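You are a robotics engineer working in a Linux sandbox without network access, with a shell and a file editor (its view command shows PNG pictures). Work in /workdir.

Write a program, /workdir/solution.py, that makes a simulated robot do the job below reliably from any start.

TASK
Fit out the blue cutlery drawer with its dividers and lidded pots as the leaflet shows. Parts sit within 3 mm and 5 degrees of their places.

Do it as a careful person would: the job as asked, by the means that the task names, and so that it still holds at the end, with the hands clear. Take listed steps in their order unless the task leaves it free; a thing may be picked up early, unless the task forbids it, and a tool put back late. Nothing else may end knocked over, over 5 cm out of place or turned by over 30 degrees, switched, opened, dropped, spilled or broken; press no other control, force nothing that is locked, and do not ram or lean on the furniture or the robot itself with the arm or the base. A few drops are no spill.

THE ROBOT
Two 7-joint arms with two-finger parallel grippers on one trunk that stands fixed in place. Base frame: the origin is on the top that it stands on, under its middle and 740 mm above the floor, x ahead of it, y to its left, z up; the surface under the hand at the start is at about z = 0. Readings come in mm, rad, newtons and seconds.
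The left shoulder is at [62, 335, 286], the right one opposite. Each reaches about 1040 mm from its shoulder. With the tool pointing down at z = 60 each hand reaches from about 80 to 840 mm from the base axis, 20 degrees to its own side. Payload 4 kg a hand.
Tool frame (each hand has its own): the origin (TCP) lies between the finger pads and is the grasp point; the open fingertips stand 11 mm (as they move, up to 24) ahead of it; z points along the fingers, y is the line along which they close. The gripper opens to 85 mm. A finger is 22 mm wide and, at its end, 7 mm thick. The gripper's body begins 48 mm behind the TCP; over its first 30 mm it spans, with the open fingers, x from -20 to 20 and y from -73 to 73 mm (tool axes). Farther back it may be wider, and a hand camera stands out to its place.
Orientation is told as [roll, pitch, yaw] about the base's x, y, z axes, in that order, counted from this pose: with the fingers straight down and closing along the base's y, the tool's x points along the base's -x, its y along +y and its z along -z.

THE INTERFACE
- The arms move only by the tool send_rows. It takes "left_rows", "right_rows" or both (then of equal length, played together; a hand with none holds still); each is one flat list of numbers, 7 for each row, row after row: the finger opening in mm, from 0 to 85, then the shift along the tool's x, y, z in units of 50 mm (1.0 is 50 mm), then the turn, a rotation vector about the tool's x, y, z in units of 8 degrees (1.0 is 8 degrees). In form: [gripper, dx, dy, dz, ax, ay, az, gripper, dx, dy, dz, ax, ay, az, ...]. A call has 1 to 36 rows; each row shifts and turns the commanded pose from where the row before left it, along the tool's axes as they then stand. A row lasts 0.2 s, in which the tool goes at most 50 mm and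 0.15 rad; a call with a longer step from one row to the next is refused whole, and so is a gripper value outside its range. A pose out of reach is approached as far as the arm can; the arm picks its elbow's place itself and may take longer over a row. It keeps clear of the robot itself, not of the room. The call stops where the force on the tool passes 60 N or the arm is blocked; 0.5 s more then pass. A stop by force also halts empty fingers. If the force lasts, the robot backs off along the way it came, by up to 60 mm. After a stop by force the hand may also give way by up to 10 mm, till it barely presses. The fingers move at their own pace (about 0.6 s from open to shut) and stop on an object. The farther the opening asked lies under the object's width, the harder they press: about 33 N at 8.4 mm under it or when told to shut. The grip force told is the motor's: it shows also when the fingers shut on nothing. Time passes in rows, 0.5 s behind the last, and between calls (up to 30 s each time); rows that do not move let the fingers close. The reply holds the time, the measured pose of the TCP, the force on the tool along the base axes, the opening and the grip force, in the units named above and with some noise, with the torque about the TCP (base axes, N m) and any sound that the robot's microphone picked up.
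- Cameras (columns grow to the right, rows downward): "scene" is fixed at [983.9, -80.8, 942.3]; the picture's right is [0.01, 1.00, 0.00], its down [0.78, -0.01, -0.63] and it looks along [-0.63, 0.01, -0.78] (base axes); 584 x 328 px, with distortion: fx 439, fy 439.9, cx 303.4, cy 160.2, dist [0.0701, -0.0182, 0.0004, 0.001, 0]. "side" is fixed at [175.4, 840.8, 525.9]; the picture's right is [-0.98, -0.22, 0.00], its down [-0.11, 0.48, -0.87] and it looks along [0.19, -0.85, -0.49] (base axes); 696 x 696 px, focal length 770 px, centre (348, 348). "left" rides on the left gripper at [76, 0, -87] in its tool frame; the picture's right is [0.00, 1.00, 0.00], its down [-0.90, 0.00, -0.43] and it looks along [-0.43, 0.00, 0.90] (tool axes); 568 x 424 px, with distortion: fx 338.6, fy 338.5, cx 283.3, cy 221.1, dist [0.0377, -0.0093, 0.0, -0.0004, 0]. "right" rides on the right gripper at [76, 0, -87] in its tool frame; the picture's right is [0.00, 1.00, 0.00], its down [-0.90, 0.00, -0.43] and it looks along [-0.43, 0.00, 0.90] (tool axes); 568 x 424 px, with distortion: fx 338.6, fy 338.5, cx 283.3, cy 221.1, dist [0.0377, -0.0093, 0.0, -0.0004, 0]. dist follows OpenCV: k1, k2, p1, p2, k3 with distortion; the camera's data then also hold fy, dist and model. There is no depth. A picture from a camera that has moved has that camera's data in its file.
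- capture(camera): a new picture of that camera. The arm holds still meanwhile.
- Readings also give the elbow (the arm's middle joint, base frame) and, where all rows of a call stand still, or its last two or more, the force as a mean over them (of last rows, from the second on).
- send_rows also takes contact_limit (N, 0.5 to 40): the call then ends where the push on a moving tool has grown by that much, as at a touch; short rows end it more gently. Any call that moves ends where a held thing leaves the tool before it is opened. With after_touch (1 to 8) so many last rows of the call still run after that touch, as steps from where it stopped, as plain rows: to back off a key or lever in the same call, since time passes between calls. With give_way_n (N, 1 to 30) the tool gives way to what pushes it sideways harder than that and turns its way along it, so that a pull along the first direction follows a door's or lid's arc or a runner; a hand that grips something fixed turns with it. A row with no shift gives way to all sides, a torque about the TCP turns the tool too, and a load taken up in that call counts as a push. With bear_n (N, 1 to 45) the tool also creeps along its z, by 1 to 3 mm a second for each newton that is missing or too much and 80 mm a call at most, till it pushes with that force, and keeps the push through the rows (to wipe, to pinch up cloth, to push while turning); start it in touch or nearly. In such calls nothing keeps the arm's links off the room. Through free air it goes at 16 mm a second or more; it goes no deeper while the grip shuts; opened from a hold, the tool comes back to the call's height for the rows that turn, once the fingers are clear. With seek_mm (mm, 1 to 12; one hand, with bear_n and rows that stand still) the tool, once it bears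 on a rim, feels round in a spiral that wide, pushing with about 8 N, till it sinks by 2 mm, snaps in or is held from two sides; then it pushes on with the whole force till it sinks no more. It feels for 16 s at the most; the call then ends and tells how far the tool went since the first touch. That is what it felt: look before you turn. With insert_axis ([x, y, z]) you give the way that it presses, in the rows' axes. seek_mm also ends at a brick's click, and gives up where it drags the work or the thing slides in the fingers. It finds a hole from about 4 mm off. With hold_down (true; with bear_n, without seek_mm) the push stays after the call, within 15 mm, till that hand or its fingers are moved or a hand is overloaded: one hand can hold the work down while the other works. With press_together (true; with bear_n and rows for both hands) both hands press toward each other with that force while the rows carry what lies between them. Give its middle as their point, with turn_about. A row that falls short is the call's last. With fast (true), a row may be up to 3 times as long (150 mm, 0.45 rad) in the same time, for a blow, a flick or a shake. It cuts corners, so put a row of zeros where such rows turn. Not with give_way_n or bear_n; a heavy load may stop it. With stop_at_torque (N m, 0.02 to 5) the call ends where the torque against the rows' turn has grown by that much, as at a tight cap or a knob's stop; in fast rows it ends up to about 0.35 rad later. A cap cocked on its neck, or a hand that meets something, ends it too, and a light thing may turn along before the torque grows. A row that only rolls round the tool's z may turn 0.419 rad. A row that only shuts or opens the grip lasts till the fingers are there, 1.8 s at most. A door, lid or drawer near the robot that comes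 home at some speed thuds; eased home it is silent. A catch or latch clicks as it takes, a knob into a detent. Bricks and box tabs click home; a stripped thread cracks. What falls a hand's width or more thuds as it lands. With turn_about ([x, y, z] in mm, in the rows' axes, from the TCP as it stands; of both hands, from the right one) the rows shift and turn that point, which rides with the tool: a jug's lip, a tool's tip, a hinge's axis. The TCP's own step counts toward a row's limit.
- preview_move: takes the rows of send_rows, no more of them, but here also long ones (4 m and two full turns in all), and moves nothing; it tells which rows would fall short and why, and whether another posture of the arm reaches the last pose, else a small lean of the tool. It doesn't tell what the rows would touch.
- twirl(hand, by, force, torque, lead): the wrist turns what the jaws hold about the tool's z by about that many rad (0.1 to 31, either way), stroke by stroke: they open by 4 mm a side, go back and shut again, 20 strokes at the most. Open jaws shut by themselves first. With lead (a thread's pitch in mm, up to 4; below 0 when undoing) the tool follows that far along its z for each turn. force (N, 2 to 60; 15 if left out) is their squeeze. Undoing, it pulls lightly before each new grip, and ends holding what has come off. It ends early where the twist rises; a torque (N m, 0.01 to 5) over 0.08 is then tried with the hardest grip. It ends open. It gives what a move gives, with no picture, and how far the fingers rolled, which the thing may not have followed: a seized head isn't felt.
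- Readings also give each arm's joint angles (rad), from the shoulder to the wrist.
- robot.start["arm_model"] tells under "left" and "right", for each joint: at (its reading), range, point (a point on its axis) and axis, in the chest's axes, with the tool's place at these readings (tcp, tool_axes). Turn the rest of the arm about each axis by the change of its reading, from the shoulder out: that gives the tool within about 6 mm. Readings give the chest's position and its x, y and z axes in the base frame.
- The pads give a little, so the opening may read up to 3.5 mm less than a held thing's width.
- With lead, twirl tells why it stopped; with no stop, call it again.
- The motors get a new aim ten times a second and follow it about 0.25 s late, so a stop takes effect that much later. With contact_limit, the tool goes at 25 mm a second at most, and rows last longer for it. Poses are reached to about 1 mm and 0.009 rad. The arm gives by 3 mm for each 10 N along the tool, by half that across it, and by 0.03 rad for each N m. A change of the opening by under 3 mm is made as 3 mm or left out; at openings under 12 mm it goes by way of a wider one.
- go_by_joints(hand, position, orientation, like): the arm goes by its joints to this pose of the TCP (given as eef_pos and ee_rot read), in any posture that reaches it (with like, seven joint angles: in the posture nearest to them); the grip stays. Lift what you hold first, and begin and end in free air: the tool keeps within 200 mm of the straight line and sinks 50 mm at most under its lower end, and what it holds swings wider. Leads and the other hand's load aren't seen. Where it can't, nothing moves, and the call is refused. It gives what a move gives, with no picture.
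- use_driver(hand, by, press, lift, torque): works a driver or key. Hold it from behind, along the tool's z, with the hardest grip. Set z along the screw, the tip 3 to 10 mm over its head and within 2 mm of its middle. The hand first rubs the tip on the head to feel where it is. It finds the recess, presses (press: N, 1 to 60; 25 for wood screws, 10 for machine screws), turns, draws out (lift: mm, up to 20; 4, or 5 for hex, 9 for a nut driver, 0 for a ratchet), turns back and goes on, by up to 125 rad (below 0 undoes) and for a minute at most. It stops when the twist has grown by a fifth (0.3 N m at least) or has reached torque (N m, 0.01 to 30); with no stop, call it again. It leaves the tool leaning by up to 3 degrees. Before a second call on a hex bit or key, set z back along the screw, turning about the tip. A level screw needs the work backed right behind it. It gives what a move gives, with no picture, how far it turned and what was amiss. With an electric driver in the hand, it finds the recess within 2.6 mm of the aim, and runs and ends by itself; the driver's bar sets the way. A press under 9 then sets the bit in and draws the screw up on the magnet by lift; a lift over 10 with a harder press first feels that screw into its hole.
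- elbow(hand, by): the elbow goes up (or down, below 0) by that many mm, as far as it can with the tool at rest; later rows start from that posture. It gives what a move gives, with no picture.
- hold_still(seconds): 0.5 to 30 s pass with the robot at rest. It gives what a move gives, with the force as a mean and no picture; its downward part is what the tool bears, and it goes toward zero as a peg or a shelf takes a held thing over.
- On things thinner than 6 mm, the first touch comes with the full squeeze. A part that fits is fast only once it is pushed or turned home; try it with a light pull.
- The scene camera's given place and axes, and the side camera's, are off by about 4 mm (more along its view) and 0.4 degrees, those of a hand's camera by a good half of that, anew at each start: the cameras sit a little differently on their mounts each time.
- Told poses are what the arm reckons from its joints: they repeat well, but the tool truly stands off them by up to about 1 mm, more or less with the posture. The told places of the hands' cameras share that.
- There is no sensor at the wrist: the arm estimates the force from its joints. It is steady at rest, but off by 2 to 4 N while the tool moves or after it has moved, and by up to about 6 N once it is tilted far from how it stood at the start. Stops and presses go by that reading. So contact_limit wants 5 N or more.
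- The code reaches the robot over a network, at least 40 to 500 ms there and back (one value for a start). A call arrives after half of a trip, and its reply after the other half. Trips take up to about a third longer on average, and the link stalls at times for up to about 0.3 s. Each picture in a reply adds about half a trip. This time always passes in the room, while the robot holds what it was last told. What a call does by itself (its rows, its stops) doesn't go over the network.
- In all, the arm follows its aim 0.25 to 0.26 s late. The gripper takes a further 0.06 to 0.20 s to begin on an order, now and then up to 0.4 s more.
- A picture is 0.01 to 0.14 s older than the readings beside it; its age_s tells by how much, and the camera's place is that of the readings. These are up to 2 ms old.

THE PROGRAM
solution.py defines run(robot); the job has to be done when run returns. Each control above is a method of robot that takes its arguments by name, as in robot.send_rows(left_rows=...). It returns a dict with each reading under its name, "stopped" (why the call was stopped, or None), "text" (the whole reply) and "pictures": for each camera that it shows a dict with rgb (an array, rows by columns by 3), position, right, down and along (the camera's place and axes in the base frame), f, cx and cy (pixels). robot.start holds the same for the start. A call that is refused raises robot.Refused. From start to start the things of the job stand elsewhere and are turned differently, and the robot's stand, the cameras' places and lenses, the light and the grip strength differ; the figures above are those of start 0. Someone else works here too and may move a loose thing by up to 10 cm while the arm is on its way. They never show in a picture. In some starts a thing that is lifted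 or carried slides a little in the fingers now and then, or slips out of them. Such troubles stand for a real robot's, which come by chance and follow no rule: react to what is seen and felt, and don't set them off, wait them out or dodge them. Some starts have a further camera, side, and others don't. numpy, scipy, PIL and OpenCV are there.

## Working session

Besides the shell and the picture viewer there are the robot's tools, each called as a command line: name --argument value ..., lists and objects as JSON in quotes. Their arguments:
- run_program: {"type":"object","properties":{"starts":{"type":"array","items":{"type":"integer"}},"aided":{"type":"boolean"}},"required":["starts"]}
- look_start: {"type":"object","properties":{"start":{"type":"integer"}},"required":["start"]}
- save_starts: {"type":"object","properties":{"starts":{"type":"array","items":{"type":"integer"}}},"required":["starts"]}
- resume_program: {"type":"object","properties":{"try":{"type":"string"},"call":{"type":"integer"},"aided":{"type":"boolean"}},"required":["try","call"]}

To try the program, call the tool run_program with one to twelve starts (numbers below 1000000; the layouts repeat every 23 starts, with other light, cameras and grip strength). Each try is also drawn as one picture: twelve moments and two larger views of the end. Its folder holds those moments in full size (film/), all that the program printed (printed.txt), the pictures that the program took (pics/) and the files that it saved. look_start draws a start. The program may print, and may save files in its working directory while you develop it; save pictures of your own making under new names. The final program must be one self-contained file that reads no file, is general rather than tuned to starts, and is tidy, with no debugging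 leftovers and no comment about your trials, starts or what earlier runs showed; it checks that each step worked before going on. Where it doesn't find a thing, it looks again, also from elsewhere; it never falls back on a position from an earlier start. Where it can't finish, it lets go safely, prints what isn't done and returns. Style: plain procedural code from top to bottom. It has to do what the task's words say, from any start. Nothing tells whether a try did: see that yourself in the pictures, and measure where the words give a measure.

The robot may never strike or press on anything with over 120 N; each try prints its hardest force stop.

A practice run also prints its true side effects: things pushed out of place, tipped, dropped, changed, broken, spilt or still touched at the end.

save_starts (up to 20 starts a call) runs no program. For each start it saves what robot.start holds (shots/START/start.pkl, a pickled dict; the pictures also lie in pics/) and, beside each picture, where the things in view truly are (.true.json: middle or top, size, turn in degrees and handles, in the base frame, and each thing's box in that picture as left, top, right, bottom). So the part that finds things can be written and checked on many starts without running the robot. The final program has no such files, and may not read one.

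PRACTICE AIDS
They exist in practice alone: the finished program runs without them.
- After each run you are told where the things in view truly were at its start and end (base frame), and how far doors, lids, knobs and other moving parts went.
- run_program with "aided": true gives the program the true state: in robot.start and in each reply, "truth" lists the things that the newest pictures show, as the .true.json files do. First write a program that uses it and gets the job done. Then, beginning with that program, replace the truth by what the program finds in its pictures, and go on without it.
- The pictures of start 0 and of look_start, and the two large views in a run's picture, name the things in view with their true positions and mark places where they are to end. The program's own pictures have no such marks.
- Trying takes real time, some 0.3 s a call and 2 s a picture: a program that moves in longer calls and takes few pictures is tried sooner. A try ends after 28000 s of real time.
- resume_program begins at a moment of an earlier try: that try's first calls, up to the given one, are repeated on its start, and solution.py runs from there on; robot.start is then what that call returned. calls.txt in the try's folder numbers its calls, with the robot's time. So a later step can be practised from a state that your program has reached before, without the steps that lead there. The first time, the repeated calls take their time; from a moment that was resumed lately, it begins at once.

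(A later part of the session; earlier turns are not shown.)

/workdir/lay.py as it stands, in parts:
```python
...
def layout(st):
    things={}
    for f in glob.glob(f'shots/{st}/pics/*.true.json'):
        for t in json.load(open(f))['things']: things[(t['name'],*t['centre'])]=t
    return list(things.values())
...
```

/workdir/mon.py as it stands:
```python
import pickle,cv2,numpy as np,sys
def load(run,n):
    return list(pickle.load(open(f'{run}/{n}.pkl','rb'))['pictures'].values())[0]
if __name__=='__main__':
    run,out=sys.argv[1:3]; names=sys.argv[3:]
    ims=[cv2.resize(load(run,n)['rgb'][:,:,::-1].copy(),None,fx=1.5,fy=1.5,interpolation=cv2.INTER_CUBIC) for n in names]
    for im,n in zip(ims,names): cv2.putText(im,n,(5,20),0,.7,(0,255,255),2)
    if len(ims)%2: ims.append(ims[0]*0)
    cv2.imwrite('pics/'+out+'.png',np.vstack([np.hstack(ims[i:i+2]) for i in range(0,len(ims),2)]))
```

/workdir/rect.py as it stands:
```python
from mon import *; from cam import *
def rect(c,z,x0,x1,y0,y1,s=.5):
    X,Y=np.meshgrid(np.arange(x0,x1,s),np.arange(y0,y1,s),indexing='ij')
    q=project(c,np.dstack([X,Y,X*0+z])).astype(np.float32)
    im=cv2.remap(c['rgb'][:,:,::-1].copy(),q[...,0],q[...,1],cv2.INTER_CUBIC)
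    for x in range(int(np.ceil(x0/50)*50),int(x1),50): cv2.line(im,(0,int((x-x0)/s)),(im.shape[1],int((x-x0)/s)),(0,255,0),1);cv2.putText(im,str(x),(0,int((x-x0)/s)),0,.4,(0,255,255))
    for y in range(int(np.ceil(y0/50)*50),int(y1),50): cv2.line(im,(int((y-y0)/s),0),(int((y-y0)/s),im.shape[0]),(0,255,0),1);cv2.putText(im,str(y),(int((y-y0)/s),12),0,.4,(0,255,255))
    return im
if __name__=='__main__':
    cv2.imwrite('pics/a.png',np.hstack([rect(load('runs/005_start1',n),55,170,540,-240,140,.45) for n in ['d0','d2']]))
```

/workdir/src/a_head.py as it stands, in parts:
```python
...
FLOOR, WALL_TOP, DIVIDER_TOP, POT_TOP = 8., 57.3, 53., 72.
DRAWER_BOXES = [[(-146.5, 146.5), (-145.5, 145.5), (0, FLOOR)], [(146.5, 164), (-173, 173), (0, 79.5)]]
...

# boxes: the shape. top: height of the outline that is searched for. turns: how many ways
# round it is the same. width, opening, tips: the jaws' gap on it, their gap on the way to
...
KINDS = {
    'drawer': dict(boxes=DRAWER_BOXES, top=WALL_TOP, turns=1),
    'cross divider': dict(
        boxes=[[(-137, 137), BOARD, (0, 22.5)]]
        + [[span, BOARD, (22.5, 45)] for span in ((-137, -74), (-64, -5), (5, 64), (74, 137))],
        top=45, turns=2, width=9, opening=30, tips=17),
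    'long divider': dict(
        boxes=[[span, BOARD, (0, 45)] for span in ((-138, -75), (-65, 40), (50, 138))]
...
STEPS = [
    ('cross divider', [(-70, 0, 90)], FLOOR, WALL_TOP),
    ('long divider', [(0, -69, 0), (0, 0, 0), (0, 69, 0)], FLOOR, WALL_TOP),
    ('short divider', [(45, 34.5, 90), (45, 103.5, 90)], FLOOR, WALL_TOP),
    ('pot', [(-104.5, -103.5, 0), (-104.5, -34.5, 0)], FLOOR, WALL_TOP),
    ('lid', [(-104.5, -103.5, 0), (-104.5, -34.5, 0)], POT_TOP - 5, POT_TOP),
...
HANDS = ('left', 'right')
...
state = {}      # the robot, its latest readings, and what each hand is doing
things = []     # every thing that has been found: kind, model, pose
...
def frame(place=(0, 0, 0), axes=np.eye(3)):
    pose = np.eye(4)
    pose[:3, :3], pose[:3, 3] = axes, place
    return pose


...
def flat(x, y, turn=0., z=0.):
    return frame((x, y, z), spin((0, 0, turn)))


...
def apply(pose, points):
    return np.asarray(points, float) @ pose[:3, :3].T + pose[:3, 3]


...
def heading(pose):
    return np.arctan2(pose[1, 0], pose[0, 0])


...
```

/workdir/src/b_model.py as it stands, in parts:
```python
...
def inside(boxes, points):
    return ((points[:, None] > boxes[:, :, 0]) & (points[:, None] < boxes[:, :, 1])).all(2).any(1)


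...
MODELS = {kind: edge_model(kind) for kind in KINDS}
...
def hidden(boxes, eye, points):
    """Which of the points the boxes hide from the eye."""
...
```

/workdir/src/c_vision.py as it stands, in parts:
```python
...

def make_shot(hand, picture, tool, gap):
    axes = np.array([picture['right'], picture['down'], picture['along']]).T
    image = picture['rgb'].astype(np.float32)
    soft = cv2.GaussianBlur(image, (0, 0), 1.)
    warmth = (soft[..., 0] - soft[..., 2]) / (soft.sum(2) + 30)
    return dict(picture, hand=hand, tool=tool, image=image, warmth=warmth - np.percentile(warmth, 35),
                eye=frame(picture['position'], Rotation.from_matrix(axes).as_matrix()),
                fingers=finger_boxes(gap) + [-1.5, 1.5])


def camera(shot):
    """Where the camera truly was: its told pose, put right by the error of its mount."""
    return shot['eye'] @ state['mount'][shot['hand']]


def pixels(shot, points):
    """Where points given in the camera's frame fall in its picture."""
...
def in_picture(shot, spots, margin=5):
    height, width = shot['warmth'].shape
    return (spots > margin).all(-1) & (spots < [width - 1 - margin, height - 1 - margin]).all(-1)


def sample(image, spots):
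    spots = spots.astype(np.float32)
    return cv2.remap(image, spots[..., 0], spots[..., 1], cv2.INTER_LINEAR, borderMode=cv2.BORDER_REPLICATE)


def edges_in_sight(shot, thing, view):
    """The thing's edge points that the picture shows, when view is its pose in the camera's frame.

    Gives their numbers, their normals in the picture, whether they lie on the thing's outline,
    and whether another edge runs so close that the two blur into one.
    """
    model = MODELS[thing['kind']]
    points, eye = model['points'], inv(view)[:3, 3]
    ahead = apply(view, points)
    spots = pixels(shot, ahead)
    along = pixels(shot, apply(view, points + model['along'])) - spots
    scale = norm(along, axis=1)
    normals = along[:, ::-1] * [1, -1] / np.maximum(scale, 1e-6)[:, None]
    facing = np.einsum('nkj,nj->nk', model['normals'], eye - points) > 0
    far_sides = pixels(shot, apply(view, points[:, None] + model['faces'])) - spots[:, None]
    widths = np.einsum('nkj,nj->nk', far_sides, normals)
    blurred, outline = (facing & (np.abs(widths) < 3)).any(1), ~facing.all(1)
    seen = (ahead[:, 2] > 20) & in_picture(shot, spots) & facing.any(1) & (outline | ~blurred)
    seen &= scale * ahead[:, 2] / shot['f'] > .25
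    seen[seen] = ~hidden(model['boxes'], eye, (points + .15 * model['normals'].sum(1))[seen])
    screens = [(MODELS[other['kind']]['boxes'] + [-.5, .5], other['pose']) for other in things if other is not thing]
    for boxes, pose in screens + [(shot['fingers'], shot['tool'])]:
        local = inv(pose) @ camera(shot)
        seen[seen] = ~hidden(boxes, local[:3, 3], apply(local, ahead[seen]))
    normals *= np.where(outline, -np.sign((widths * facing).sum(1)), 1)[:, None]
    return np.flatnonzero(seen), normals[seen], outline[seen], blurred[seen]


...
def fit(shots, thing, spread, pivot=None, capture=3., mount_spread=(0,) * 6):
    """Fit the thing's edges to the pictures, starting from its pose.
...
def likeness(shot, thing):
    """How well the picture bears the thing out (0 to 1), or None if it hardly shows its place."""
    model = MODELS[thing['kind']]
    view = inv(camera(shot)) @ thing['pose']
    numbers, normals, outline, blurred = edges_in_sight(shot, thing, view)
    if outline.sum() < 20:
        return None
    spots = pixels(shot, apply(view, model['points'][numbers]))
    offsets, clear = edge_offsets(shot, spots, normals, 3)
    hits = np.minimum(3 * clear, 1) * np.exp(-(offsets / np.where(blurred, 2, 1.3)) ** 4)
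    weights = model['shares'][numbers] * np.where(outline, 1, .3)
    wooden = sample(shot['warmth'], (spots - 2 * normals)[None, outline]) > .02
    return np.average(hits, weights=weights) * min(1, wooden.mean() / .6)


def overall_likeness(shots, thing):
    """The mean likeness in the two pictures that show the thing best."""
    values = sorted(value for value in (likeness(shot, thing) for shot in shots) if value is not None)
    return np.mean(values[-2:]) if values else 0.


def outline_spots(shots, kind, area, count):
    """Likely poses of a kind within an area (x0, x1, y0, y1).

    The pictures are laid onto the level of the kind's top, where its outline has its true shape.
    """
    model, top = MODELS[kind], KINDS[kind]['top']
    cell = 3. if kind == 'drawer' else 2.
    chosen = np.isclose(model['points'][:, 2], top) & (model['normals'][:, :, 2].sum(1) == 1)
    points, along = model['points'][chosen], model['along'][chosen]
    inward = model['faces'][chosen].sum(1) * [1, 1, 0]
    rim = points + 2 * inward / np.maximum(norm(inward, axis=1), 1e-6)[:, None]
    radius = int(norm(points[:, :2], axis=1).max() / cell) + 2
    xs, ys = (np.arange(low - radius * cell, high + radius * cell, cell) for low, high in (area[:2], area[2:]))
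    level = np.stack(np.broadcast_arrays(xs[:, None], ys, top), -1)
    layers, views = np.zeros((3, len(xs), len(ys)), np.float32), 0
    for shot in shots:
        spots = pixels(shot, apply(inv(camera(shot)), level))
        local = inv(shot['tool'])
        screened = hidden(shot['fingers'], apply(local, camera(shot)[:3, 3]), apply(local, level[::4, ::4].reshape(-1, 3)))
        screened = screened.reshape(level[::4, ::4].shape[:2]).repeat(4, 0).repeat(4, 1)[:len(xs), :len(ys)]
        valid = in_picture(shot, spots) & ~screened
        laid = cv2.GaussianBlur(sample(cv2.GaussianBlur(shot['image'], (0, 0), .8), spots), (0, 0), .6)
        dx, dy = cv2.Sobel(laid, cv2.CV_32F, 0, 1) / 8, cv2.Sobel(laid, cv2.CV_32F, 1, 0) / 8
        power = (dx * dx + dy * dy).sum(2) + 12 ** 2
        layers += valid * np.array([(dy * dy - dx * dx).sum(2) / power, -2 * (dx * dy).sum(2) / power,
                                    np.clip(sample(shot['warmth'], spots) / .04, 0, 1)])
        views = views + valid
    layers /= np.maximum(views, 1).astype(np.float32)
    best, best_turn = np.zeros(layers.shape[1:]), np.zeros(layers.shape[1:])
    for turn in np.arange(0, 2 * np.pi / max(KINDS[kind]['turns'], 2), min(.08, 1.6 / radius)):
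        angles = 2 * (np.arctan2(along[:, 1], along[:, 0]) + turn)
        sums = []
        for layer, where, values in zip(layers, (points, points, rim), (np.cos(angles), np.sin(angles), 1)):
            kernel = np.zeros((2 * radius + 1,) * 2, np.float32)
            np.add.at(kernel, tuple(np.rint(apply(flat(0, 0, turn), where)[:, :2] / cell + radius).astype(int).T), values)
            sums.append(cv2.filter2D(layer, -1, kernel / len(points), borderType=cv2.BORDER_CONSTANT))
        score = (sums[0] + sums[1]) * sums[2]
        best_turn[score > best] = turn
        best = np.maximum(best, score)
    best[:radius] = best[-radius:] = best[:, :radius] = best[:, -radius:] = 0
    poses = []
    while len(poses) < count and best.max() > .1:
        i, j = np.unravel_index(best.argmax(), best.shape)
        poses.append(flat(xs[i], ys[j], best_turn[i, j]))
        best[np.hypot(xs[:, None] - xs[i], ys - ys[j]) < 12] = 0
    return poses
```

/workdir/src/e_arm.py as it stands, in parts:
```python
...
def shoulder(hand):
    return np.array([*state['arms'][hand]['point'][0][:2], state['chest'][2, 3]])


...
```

View /workdir/pics/a.png

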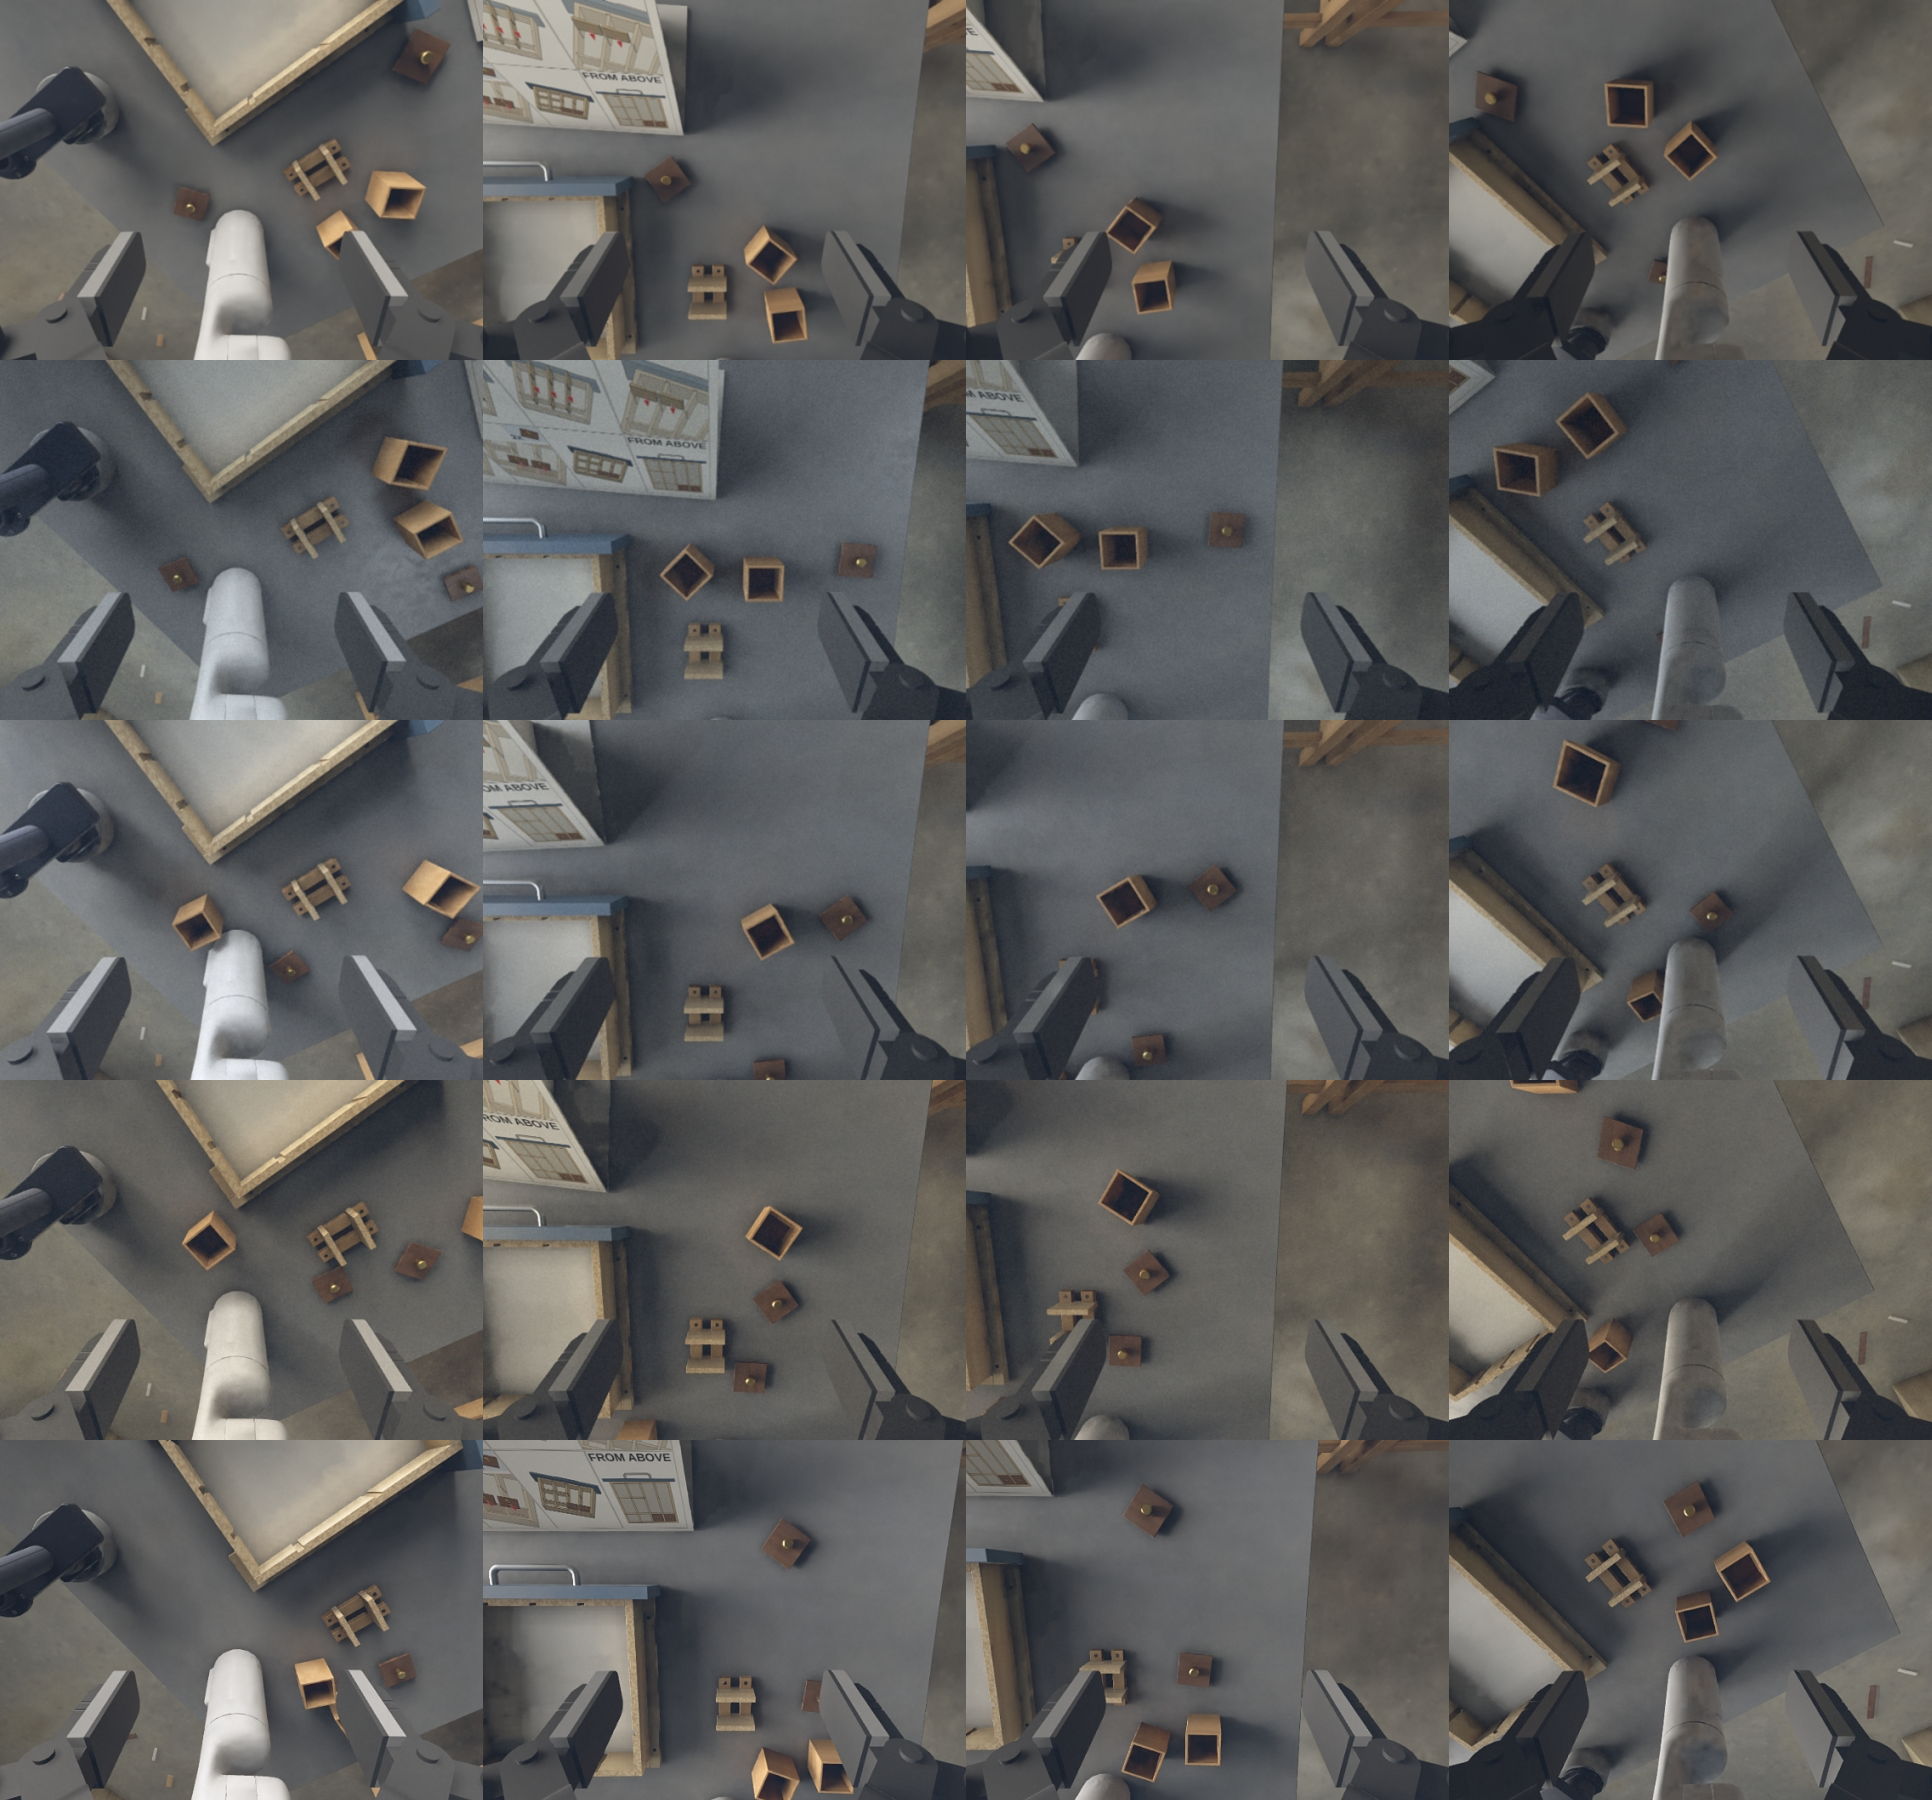

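```bash
cd /workdir; python3 - <<'E'
import re
s=open('src/c_vision.py').read()
s=s.replace('''    image = picture['rgb'].astype(np.float32)
    soft = cv2.GaussianBlur(image, (0, 0), 1.)
    warmth = (soft[..., 0] - soft[..., 2]) / (soft.sum(2) + 30)
    return dict(picture, hand=hand, tool=tool, image=image, warmth=warmth - np.percentile(warmth, 35),
''','''    rgb = picture['rgb'].astype(np.float32)
    rgb *= 100 / max(rgb.mean(), 20)
    soft = cv2.GaussianBlur(rgb, (0, 0), 1.)
    tints = (soft[..., :2] - soft[..., 2:]) / (soft.sum(2, keepdims=True) + 30)
    warmth, yellow = np.moveaxis(tints - np.percentile(tints, 35, axis=(0, 1)), 2, 0).astype(np.float32)
    return dict(picture, hand=hand, tool=tool, image=rgb @ LIGHT_AND_COLOUR, warmth=warmth, yellow=yellow,
''')
s=s.replace('''def make_shot(''','''LIGHT_AND_COLOUR = np.float32([[.6, 1.5, .4], [.6, 0, -.8], [.6, -1.5, .4]])


def make_shot(''')
open('src/c_vision.py','w').write(s)
E
cat > off.py <<'E'
import sys,pickle,time
exec(''.join(open('src/'+f).read() for f in ['a_head.py','b_model.py','c_vision.py']))
from lay import layout
np.set_printoptions(precision=2,suppress=True,linewidth=200,legacy='1.25')
NAME={'pot':'beech pot','lid':'walnut lid'}
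STARTS=[3, 8, 13, 22, 28, 4, 23, 6, 10, 11, 14, 21]
def prep(st):
    d=pickle.load(open(f'runs/010_start{st}/survey.pkl','rb'))
    S={k:make_shot(v['hand'],v,v['tool'],g) for k,(v,g) in d.items()}
    L=layout(st%23);c=[t for t in L if 'drawer' in t['name']][0]['centre']
    state['mount']={h:np.eye(4) for h in HANDS};things[:]=[dict(kind='drawer',pose=flat(c[0]-25.5,c[1]))];d=things[0]
    for h in HANDS:
        d['pose'],state['mount'][h]=fit([S[f'c{h}{k}'] for k in range(5)],d,(10,10,.3,.001,.001,.03),capture=9,mount_spread=(3,3,5,.007,.007,.007))
    return S,L
E
cat > t6.py <<'E'
exec(open('off.py').read())
def feats(shot,thing):
    model = MODELS[thing['kind']]
    view = inv(camera(shot)) @ thing['pose']
    numbers, normals, outline, blurred = edges_in_sight(shot, thing, view)
    if outline.sum() < 20: return None
    spots = pixels(shot, apply(view, model['points'][numbers]))
    wi,wo=[sample(shot['warmth'], (spots +k * normals)[None, outline])[0] for k in (-2.5,3)]
    a=np.arange(8)*np.pi/4;ring=np.c_[np.cos(a),np.sin(a),0*a]
    kn=sample(shot['yellow'],pixels(shot,apply(view,ring*4+[0,0,26]))[None]).mean()
    pl=np.median(sample(shot['yellow'],pixels(shot,apply(view,ring*23+[0,0,10]))[None]))
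    return [likeness(shot,thing),(wi>.02).mean(),(wi-wo>.015).mean(),kn-pl,np.median(wi)]
R=[]
for st in STARTS:
    A,L=prep(st)
    for kind in list(KINDS)[1:]:
        S=[A[k] for k in (['l0','l1'] if kind in('cross divider','long divider') else ['r0','r1','r2','r3'])]
        area=(150,500,150,550) if S[0]['hand']=='left' else (-60,680,-680,-150)
        for rank,p in enumerate(outline_spots(S,kind,area,6)):
          for tw in (0,np.pi)[:2 if kind=='long divider' else 1]:
            t=dict(kind=kind,pose=p@flat(0,0,tw));t['pose'],m=fit(S,t,(4,4,.15,.002,.002,.06))
            e=min((norm(t['pose'][:2,3]-q['centre'][:2]) for q in L if q['name']==NAME.get(kind,kind)))
            ok=e<4 and (kind!='long divider' or abs(heading(t['pose']))<1)
            F=sorted(f for f in (feats(s,t) for s in S) if f is not None)
            if F: R.append((st,kind,rank,ok,e,t['pose'][:2,3],np.mean(F[-2:],0),len(F)))
pickle.dump(R,open('/tmp/R.pkl','wb'))
for kind in list(KINDS)[1:]:
    T=[r for r in R if r[1]==kind and r[3]];N=[r for r in R if r[1]==kind and not r[3]]
    print(kind,len(T),'max rank',max(r[2] for r in T),'max err',max(r[4] for r in T),'min',np.min([r[6] for r in T],0),'med',np.median([r[6] for r in T],0))
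    for r in sorted(N,key=lambda r:-r[6][0])[:6]: print('    ',r[0],r[2],round(r[4]),r[5],r[6],r[7])
E
time python3 t6.py
```

```text
cross divider 12 max rank 3 max err 2.558027281959175 min [0.9  0.87 0.89 0.02 0.09] med [0.94 0.98 0.9  0.03 0.09]
     11 1 47 [360.45 297.87] [0.83 0.95 0.94 0.09 0.1 ] 2
     21 1 133 [309.17 312.08] [0.82 1.   0.89 0.07 0.1 ] 2
     22 2 136 [359.1  308.69] [0.82 1.   0.93 0.09 0.1 ] 2
     28 1 89 [360.85 305.87] [0.8  1.   0.89 0.08 0.1 ] 2
     13 2 136 [312.  309.5] [0.8  1.   0.93 0.08 0.1 ] 2
     6 2 136 [360.05 309.15] [0.79 1.   0.91 0.08 0.1 ] 2
long divider 36 max rank 3 max err 2.373229483701979 min [0.77 0.83 0.91 0.05 0.09] med [0.9  0.98 0.96 0.07 0.1 ]
     13 2 1 [311.23 309.51] [0.83 1.   0.96 0.08 0.1 ] 2
     23 1 1 [358.72 305.27] [0.83 0.99 0.94 0.08 0.1 ] 2
     3 1 1 [310.48 311.16] [0.83 1.   0.97 0.08 0.1 ] 2
     22 2 1 [359.85 308.72] [0.82 1.   0.98 0.09 0.1 ] 2
     21 0 2 [309.86 312.08] [0.81 1.   0.93 0.07 0.1 ] 2
     6 1 1 [359.02 309.17] [0.81 1.   0.96 0.08 0.1 ] 2
short divider 26 max rank 4 max err 1.9491171365166846 min [0.7  0.95 0.54 0.01 0.09] med [0.89 1.   0.63 0.01 0.1 ]
     6 2 200 [ 468.51 -433.66] [0.81 1.   0.94 0.02 0.13] 4
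     22 5 211 [ 513.48 -384.73] [0.72 0.96 0.86 0.04 0.14] 3
     13 4 10 [ 220.54 -310.39] [0.7  0.83 0.44 0.01 0.09] 4
     22 4 180 [ 474.06 -393.64] [0.69 0.68 0.55 0.01 0.09] 4
     8 3 260 [ 527.98 -270.06] [0.68 0.99 0.37 0.01 0.05] 3
     13 5 13 [ 270.74 -312.68] [0.65 0.76 0.34 0.01 0.1 ] 3
pot 24 max rank 1 max err 1.9700931135668551 min [ 0.84  0.85  0.84 -0.1   0.11] med [ 0.93  1.    0.99 -0.04  0.14]
     22 2 8 [ 124.49 -175.83] [ 0.63  0.76  0.59 -0.04  0.11] 3
     11 2 9 [ 447.45 -579.18] [0.63 0.69 0.48 0.01 0.1 ] 3
     23 2 11 [ 391.24 -590.56] [ 0.62  0.86  0.51 -0.04  0.1 ] 3
     22 4 10 [ 501.23 -396.6 ] [ 0.6   0.87  0.48 -0.01  0.12] 4
     8 4 11 [ 387.55 -407.23] [ 0.6   0.66  0.44 -0.02  0.09] 4
     11 3 194 [ 597.37 -324.26] [0.6  0.88 0.47 0.   0.03] 2
lid 21 max rank 4 max err 2.180918249100678 min [0.87 0.93 0.94 0.02 0.05] med [0.94 1.   1.   0.06 0.08]
     21 1 132 [ 448.16 -478.08] [0.8  0.99 0.68 0.   0.12] 3
     23 3 130 [ 602.48 -291.56] [0.79 0.86 0.49 0.   0.05] 2
     23 2 90 [ 294.73 -349.71] [ 0.74  1.    0.59 -0.07  0.1 ] 4
     23 4 126 [ 386.86 -469.01] [ 0.73  0.86  0.43 -0.02  0.1 ] 4
     14 5 180 [ 651.69 -194.15] [0.72 1.   0.52 0.   0.06] 2
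     14 3 172 [ 652.09 -212.26] [0.72 1.   0.54 0.   0.06] 2
real	1m36.276s
user	1m35.577s
sys	0m0.354s
```

```bash
cd /workdir; python3 - <<'E'
s=open('src/c_vision.py').read()
s=s.replace('''def edges_in_sight(''','''def screened(shot, points, but=None):
    """Which points (base frame) the fingers, the arms' columns or a known thing hide from the camera."""
    screens = [(shot['fingers'], shot['tool'])] + [(COLUMN, flat(*shoulder(hand)[:2])) for hand in HANDS]
    screens += [(MODELS[thing['kind']]['boxes'] + [-.5, .5], thing['pose']) for thing in things if thing is not but]
    eye, covered = camera(shot)[:3, 3], np.zeros(len(points), bool)
    for boxes, pose in screens:
        start, ends = apply(inv(pose), eye), apply(inv(pose), points)
        near = hidden(np.stack([boxes[:, :, 0].min(0), boxes[:, :, 1].max(0)], 1)[None], start, ends)
        covered[near] |= hidden(boxes, start, ends[near])
    return covered


def edges_in_sight(''')
s=s.replace('''    screens = [(MODELS[other['kind']]['boxes'] + [-.5, .5], other['pose']) for other in things if other is not thing]
    for boxes, pose in screens + [(shot['fingers'], shot['tool'])]:
        local = inv(pose) @ camera(shot)
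        seen[seen] = ~hidden(boxes, local[:3, 3], apply(local, ahead[seen]))
''','''    seen[seen] = ~screened(shot, apply(camera(shot), ahead[seen]), thing)
''')
s=s.replace('''        local = inv(shot['tool'])
        screened = hidden(shot['fingers'], apply(local, camera(shot)[:3, 3]), apply(local, level[::4, ::4].reshape(-1, 3)))
        screened = screened.reshape(level[::4, ::4].shape[:2]).repeat(4, 0).repeat(4, 1)[:len(xs), :len(ys)]
        valid = in_picture(shot, spots) & ~screened
''','''        eye, coarse = camera(shot)[:3, 3], level[::3, ::3]
        behind = eye + (coarse - eye) * (eye[2] - FLOOR - 1) / (eye[2] - top)
        covered = screened(shot, behind.reshape(-1, 3)).reshape(coarse.shape[:2])
        valid = in_picture(shot, spots) & ~covered.repeat(3, 0).repeat(3, 1)[:len(xs), :len(ys)]
''')
s=s.replace('''    rim = points + 2 * inward / np.maximum(norm(inward, axis=1), 1e-6)[:, None]
''','''    inward /= norm(inward, axis=1)[:, None]
''')
s=s.replace('''        for layer, where, values in zip(layers, (points, points, rim), (np.cos(angles), np.sin(angles), 1)):
''','''        for layer, where, values in ((0, points, np.cos(angles)), (1, points, np.sin(angles)),
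                                     (2, points + 2 * inward, 1), (2, points - 5 * inward, 1)):
''').replace("cv2.filter2D(layer, -1,","cv2.filter2D(layers[layer], -1,").replace("score = (sums[0] + sums[1]) * sums[2]","score = (sums[0] + sums[1]) * sums[2] * (1 - .6 * sums[3])").replace("12 ** 2","9 ** 2").replace('best.max() > .1:','best.max() > .08:')
s=s.replace('''    return np.average(hits, weights=weights) * min(1, wooden.mean() / .6)
''','''    value = np.average(hits, weights=weights) * min(1, wooden.mean() / .6)
    if thing['kind'] == 'lid':
        ring = np.array([(np.cos(a), np.sin(a), 0) for a in np.arange(8) * np.pi / 4])
        knob, plate = sample(shot['yellow'], pixels(shot, apply(view, [ring * 4 + (0, 0, 26), ring * 23 + (0, 0, 10)])))
        value *= np.clip(.7 + 15 * (knob.mean() - np.median(plate)), .6, 1)
    return value
''')
s=s.replace("LIGHT_AND_COLOUR = ","COLUMN = np.array([[(-42., 42), (-42, 42), (0, 340)]])\nLIGHT_AND_COLOUR = ",1)
open('src/c_vision.py','w').write(s)
E
cat > src/d_find.py <<'E'
# ------------------------------------------------------------------ finding things

ON_TABLE = (4, 4, .15, .002, .002, .06)


def overlaps(thing, other):
    """Whether the two would stand in each other."""
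    points = apply(inv(other['pose']) @ thing['pose'], MODELS[thing['kind']]['points'])
    boxes = MODELS[other['kind']]['boxes']
    return inside(np.stack([boxes[:, :, 0].min(0) - 2, boxes[:, :, 1].max(0) + 2], 1)[None], points).any()


def search(shots, kinds, area):
    """Add to the known things those of these kinds that the pictures show standing in the area."""
    found = []
    for kind in kinds:
        for pose in outline_spots(shots, kind, area, 7):
            for turn in (0, np.pi)[:1 + (KINDS[kind]['turns'] == 1)]:
                thing = dict(kind=kind, pose=pose @ flat(0, 0, turn), home=False)
                thing['pose'] = fit(shots, thing, ON_TABLE)[0]
                found.append((overall_likeness(shots, thing), thing))
    for value, thing in sorted(found, key=lambda pair: -pair[0]):
        if value > .66 and missing(thing['kind']) and not any(overlaps(thing, other) for other in things):
            thing['value'] = value
            things.append(thing)


def missing(kind):
    """How many parts of this kind have still to be found."""
    wanted = sum(len(places) for name, places, _, _ in STEPS if name == kind)
    return wanted - sum(thing['kind'] == kind for thing in things)


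E
python3 - <<'E'
s=open('/workdir/off.py').read()
s=s.replace("'c_vision.py']))","'c_vision.py','d_find.py','e_arm.py']))\n_s=pickle.load(open('shots/5/start.pkl','rb'));state.update(arms=_s['arm_model'],chest=frame(_s['chest position']))")
open('/workdir/off.py','w').write(s)
E
cat > t7.py <<'E'
exec(open('off.py').read())
for st in STARTS:
    A,L=prep(st);t0=time.time()
    SL=[A[k] for k in ['l0','l1']];SR=[A[k] for k in ['r0','r1','r2','r3']]
    search(SL,['cross divider','long divider'],(150,500,150,550))
    for k in ['pot','short divider','lid']: search(SR,[k],(-60,680,-680,-150))
    out=[]
    for t in things[1:]:
        e=min((norm(t['pose'][:2,3]-q['centre'][:2]) for q in L if q['name']==NAME.get(t['kind'],t['kind'])))
        ok=e<4 and (t['kind']!='long divider' or abs(heading(t['pose']))<1)
        alt=''
        if t['kind'] in('cross divider','long divider'):
            k0,p0=t['kind'],t['pose'];v=[]
            for k,tw in [('cross divider',0),('long divider',0),('long divider',np.pi)]:
                t['kind'],t['pose']=k,p0@flat(0,0,tw);v.append(overall_likeness(SL,t))
            t['kind'],t['pose']=k0,p0;v.sort();alt='(%.2f)'%(v[-1]-v[-2])
        out.append(f"{t['kind'][:3]} {t['value']:.2f}{alt}"+('' if ok else f' WRONG {e:.0f}'))
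    print(st,len(things)-1,*out,round(time.time()-t0))
E
time python3 t7.py
```

```text
Traceback (most recent call last):
  File "/workdir/t7.py", line 5, in <module>
    search(SL,['cross divider','long divider'],(150,500,150,550))
    ~~~~~~^^^^^^^^^^^^^^^^^^^^^^^^^^^^^^^^^^^^^^^^^^^^^^^^^^^^^^^
  File "<string>", line 448, in search
  File "<string>", line 418, in outline_spots
IndexError: index 141 is out of bounds for axis 0 with size 141

real	0m1.463s
user	0m1.551s
sys	0m0.088s
```

```bash
cd /workdir; sed -i 's|max() / cell) + 2$|max() / cell) + 5|' src/c_vision.py; time python3 t7.py
```

```text
3 7 lon 0.96(0.14) lon 0.91(0.17) lon 0.84(0.12) pot 0.94 pot 0.92 lid 0.97 lid 0.92 11
8 8 lon 0.95(0.15) cro 0.92(0.27) lon 0.88(0.14) lon 0.85(0.14) pot 0.95 pot 0.94 lid 0.99 lid 0.95 10
13 8 lon 0.96(0.13) cro 0.94(0.24) lon 0.92(0.17) lon 0.89(0.15) pot 0.95 pot 0.91 lid 0.95 lid 0.95 10
22 10 lon 0.95(0.12) cro 0.94(0.23) lon 0.92(0.13) lon 0.84(0.09) pot 0.96 pot 0.93 sho 0.92 sho 0.87 lid 0.94 lid 0.91 10
28 8 lon 0.95(0.14) cro 0.92(0.22) lon 0.86(0.12) lon 0.81(0.13) pot 0.97 pot 0.85 lid 0.96 lid 0.95 10
4 9 lon 0.90(0.11) lon 0.89(0.12) lon 0.88(0.12) pot 0.94 pot 0.94 sho 0.91 sho 0.90 lid 0.90 lid 0.87 10
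23 9 lon 0.96(0.13) cro 0.94(0.21) lon 0.91(0.13) lon 0.80(0.09) pot 0.93 pot 0.87 sho 0.86 lid 0.94 lid 0.92 10
6 8 lon 0.95(0.13) cro 0.94(0.24) lon 0.93(0.17) lon 0.84(0.13) pot 0.94 pot 0.92 lid 0.98 lid 0.96 10
10 9 lon 0.92(0.14) lon 0.91(0.14) lon 0.87(0.12) pot 0.97 pot 0.92 sho 0.94 sho 0.93 lid 0.94 lid 0.88 10
11 10 lon 0.95(0.13) cro 0.90(0.22) lon 0.88(0.12) lon 0.79(0.09) pot 0.92 pot 0.92 sho 0.93 sho 0.93 lid 0.96 lid 0.92 10
14 7 lon 0.92(0.14) lon 0.88(0.13) lon 0.87(0.11) pot 0.93 pot 0.92 lid 0.92 lid 0.88 10
21 8 lon 0.96(0.13) lon 0.92(0.18) cro 0.91(0.28) lon 0.77(0.04) pot 0.99 pot 0.97 lid 0.96 lid 0.92 10
real	2m12.524s
user	2m11.632s
sys	0m0.360s
```

```bash
cd /workdir; python3 - <<'E'
s=open('src/c_vision.py').read()
s=s.replace('''        best[np.hypot(xs[:, None] - xs[i], ys - ys[j]) < 12] = 0
''','''        best[(np.abs(apply(inv(poses[-1]), level)[..., :2]) < np.maximum(.6 * points[:, :2].max(0), 7)).all(2)] = 0
''').replace("(1 - .6 * sums[3])","(1 - .3 * sums[3])").replace("best.max() > .08:","best.max() > .05:").replace("        poses.append(flat(xs[i]","        state.setdefault('sc',[]).append(best.max());poses.append(flat(xs[i]")
open('src/c_vision.py','w').write(s)
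E
cat > t8.py <<'E'
exec(open('off.py').read())
for st in STARTS:
    A,L=prep(st);out=[]
    SL=[A[k] for k in ['l0','l1']];SR=[A[k] for k in ['r0','r1','r2','r3']]
    for kind in ['cross divider','pot','short divider','lid']:
        state['sc']=[]
        P=outline_spots(SL if 'cross' in kind else SR,kind,(150,500,150,550) if 'cross' in kind else (-60,680,-680,-150),7)
        out.append(kind[:3]+' '+' '.join(('%d'%(100*s))+('*' if min(norm(p[:2,3]-q['centre'][:2]) for q in L if q['name']==NAME.get(kind,kind))<4.5 else '') for p,s in zip(P,state['sc'])))
        if kind=='pot': things+= [dict(kind='pot',pose=p) for p in P[:2]]
    print(st,*out,sep=' | ')
E
time python3 t8.py
```

```text
3 | cro 70 68 66* 63 39 36 36 | pot 65* 65* 22 21 19 19 19 | sho 62* 60* 56 53 52 51 49 | lid 47* 44* 31 24 23 23 21
8 | cro 69 66 65* 63 45 44 33 | pot 66* 62* 23 18 18 16 15 | sho 65 62 60* 59 59 58 57 | lid 52* 48* 31 29 22 21 21
13 | cro 68 68* 68 63 43 38 33 | pot 70* 59* 19 16 14 13 13 | sho 62* 61 61* 60 58 57 56 | lid 49* 39* 31 22 21 20 20
22 | cro 70 69* 69 65 38 35 35 | pot 70* 60* 20 17 16 11 11 | sho 60* 59* 32 32 29 28 28 | lid 59* 51* 34 29 20 19 17
28 | cro 67* 67 66 65 40 33 33 | pot 67* 61* 28 27 24 23 22 | sho 57* 53* 53 52 51 51 51 | lid 61* 52* 36 33 33 28 22
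4 | cro 74 68 68 67* 41 39 36 | pot 72* 67* 33 27 25 22 20 | sho 65* 61* 52 34 34 32 29 | lid 66* 61* 38 36 31 29 29
23 | cro 68 67 65* 62 36 34 34 | pot 64* 64* 28 24 23 23 22 | sho 65* 62* 52 52 51 51 51 | lid 64* 51* 34 32 31 29 26
6 | cro 69 69* 67 63 40 39 34 | pot 67* 62* 17 15 14 14 11 | sho 66 65 64 64 63 62 61 | lid 50* 46* 38 32 22 18 16
10 | cro 67 66 64* 64 38 34 34 | pot 69* 66* 31 26 24 22 18 | sho 59* 55* 47 42 35 33 32 | lid 63* 52* 36 32 32 31 28
11 | cro 67* 67 64 62 35 34 34 | pot 72* 71* 30 27 25 24 21 | sho 65* 62* 41 40 37 34 33 | lid 57* 54* 36 31 29 28 25
14 | cro 69 68 66 65* 38 35 35 | pot 71* 61* 26 26 25 22 17 | sho 64* 59* 55 55 54 54 54 | lid 48* 35 34 32* 30 28 27
21 | cro 69* 69 66 64 44 41 33 | pot 73* 61* 23 19 17 16 16 | sho 61* 60 60 58 57 56 56 | lid 63* 54* 42 30 23 22 22
real	1m14.453s
user	1m14.011s
sys	0m0.309s
```

```bash
cd /workdir; python3 - <<'E'
s=open('src/c_vision.py').read()
s=s.replace("    points, along = model['points'][chosen], model['along'][chosen]\n","    points, along, shares = model['points'][chosen], model['along'][chosen], model['shares'][chosen]\n")
s=s.replace(".astype(int).T), values)",".astype(int).T), values * shares)").replace("kernel / len(points)","kernel / shares.sum()")
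open('src/c_vision.py','w').write(s)
E
cat > t8b.py <<'E'
exec(open('off.py').read())
for st in [8,6,21]:
    A,L=prep(st);out=[]
    SR=[A[k] for k in ['r0','r1','r2','r3']]
    for kind in ['pot','short divider']:
        state['sc']=[]
        P=outline_spots(SR,kind,(-60,680,-680,-150),9)
        if kind=='pot': things+= [dict(kind='pot',pose=p) for p in P[:2]]
        else: print([(p[:2,3].tolist(),round(heading(p),1),round(s,2)) for p,s in zip(P,state['sc'])])
from rect import rect
A,L=prep(6)
cv2.imwrite('pics/a.png',np.hstack([rect(A[k],12,150,560,-260,-80,.5) for k in ['r1','r3','cright0']]))
E
time python3 t8b.py
```

```text
[([220.0, -300.0], 1.6, 0.6), ([270.0, -300.0], 1.6, 0.54), ([354.0, -152.0], 0.0, 0.52), ([186.0, -152.0], 0.0, 0.47), ([334.0, -152.0], 0.0, 0.47), ([376.0, -152.0], 0.0, 0.46), ([314.0, -152.0], 0.0, 0.45), ([548.0, -152.0], 1.4, 0.43), ([294.0, -152.0], 0.0, 0.43)]
[([396.0, -154.0], 0.0, 0.52), ([240.0, -152.0], 0.0, 0.49), ([356.0, -154.0], 0.0, 0.48), ([270.0, -300.0], 1.5, 0.47), ([336.0, -154.0], 0.0, 0.47), ([376.0, -154.0], 0.0, 0.46), ([316.0, -152.0], 0.0, 0.45), ([320.0, -300.0], 1.5, 0.45), ([294.0, -152.0], 0.0, 0.44)]
[([222.0, -300.0], 1.6, 0.59), ([272.0, -300.0], 1.5, 0.51), ([196.0, -152.0], 0.0, 0.49), ([168.0, -152.0], 0.0, 0.48), ([354.0, -152.0], 0.0, 0.46), ([374.0, -152.0], 0.0, 0.42), ([334.0, -154.0], 0.0, 0.42), ([216.0, -152.0], 0.0, 0.42), ([242.0, -152.0], 0.0, 0.41)]
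real	0m9.327s
user	0m9.395s
sys	0m0.132s
```

View /workdir/pics/a.png

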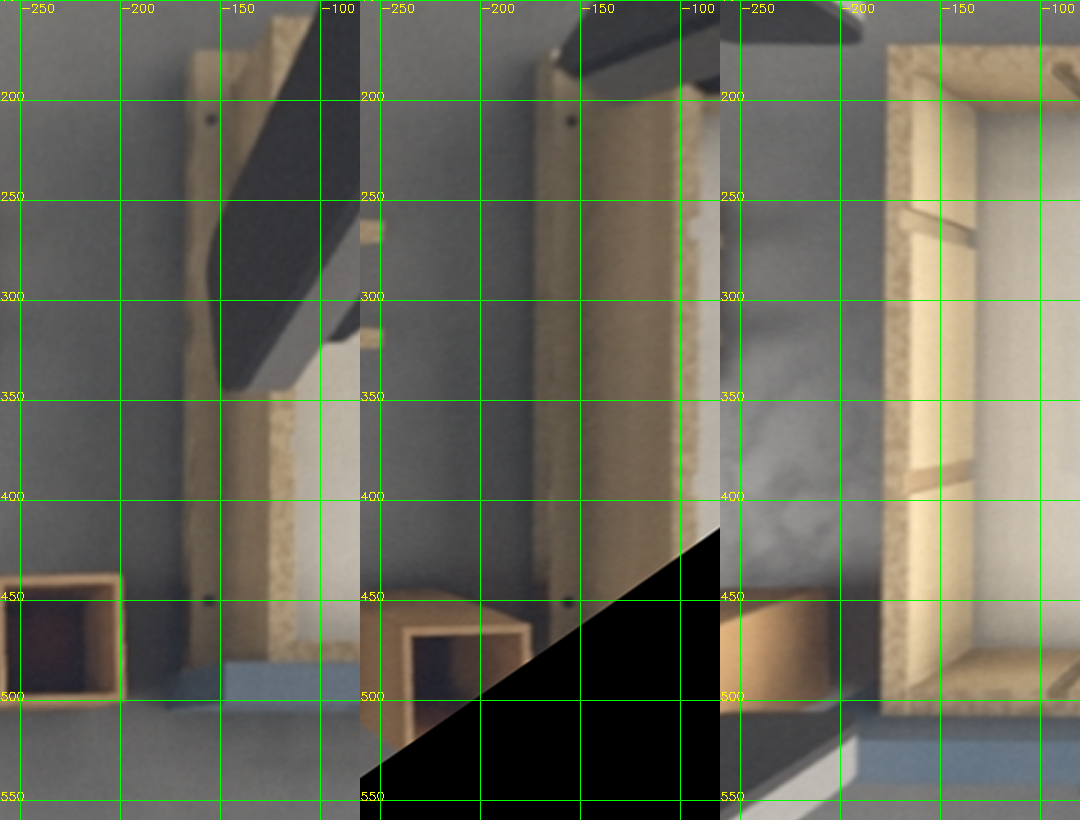

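```bash
cd /workdir; python3 - <<'E'
s=open('src/a_head.py').read()
s=s.replace("'drawer': dict(boxes=DRAWER_BOXES, top=WALL_TOP, turns=1),","""'drawer': dict(
        boxes=DRAWER_BOXES,
        unmarked=[[(-166, 146.5), span, (0, 14)] for span in ((-169, -145.5), (145.5, 169))],
        top=WALL_TOP, turns=1),""")
s=s.replace("# boxes: the shape. top:","# boxes, unmarked: the shape, with and without edges to fit. top:")
open('src/a_head.py','w').write(s)
s=open('src/c_vision.py').read()
s=s.replace("state.setdefault('sc',[]).append(best.max());","").replace("best.max() > .05:","best.max() > .12:")
open('src/c_vision.py','w').write(s)
E
time python3 t7.py
```

```text
3 10 lon 0.96(0.14) cro 0.95(0.27) lon 0.91(0.17) lon 0.84(0.12) pot 0.94 pot 0.92 sho 0.89 sho 0.87 lid 0.97 lid 0.92 11
8 10 lon 0.95(0.15) cro 0.92(0.27) lon 0.88(0.14) lon 0.85(0.14) pot 0.95 pot 0.94 sho 0.90 sho 0.86 lid 0.99 lid 0.95 11
13 10 lon 0.96(0.13) cro 0.94(0.24) lon 0.92(0.17) lon 0.89(0.15) pot 0.95 pot 0.91 sho 0.91 sho 0.90 lid 0.95 lid 0.95 10
22 10 lon 0.95(0.12) cro 0.94(0.23) lon 0.92(0.13) lon 0.84(0.09) pot 0.96 pot 0.92 sho 0.92 sho 0.87 lid 0.94 lid 0.91 10
28 10 lon 0.95(0.14) cro 0.92(0.22) lon 0.86(0.12) lon 0.81(0.13) pot 0.97 pot 0.85 sho 0.88 sho 0.84 lid 0.96 lid 0.95 10
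4 10 cro 0.94(0.20) lon 0.90(0.11) lon 0.89(0.12) lon 0.88(0.12) pot 0.94 pot 0.94 sho 0.91 sho 0.90 lid 0.90 lid 0.87 10
23 10 lon 0.96(0.13) cro 0.94(0.21) lon 0.91(0.13) lon 0.80(0.09) pot 0.93 pot 0.87 sho 0.86 sho 0.86 lid 0.94 lid 0.92 10
6 10 lon 0.95(0.13) cro 0.94(0.24) lon 0.93(0.17) lon 0.84(0.13) pot 0.94 pot 0.92 sho 0.89 sho 0.80 lid 0.98 lid 0.96 11
10 10 cro 0.93(0.22) lon 0.92(0.14) lon 0.91(0.14) lon 0.87(0.12) pot 0.97 pot 0.92 sho 0.94 sho 0.93 lid 0.94 lid 0.88 11
11 10 lon 0.95(0.13) cro 0.90(0.22) lon 0.88(0.12) lon 0.79(0.09) pot 0.92 pot 0.92 sho 0.93 sho 0.93 lid 0.96 lid 0.92 10
14 10 cro 0.94(0.23) lon 0.92(0.14) lon 0.88(0.13) lon 0.87(0.11) pot 0.93 pot 0.92 sho 0.90 sho 0.87 lid 0.93 lid 0.88 10
21 10 lon 0.96(0.13) lon 0.92(0.18) cro 0.91(0.28) lon 0.77(0.04) pot 0.99 pot 0.97 sho 0.92 sho 0.89 lid 0.96 lid 0.92 10
real	2m14.572s
user	2m13.661s
sys	0m0.365s
```

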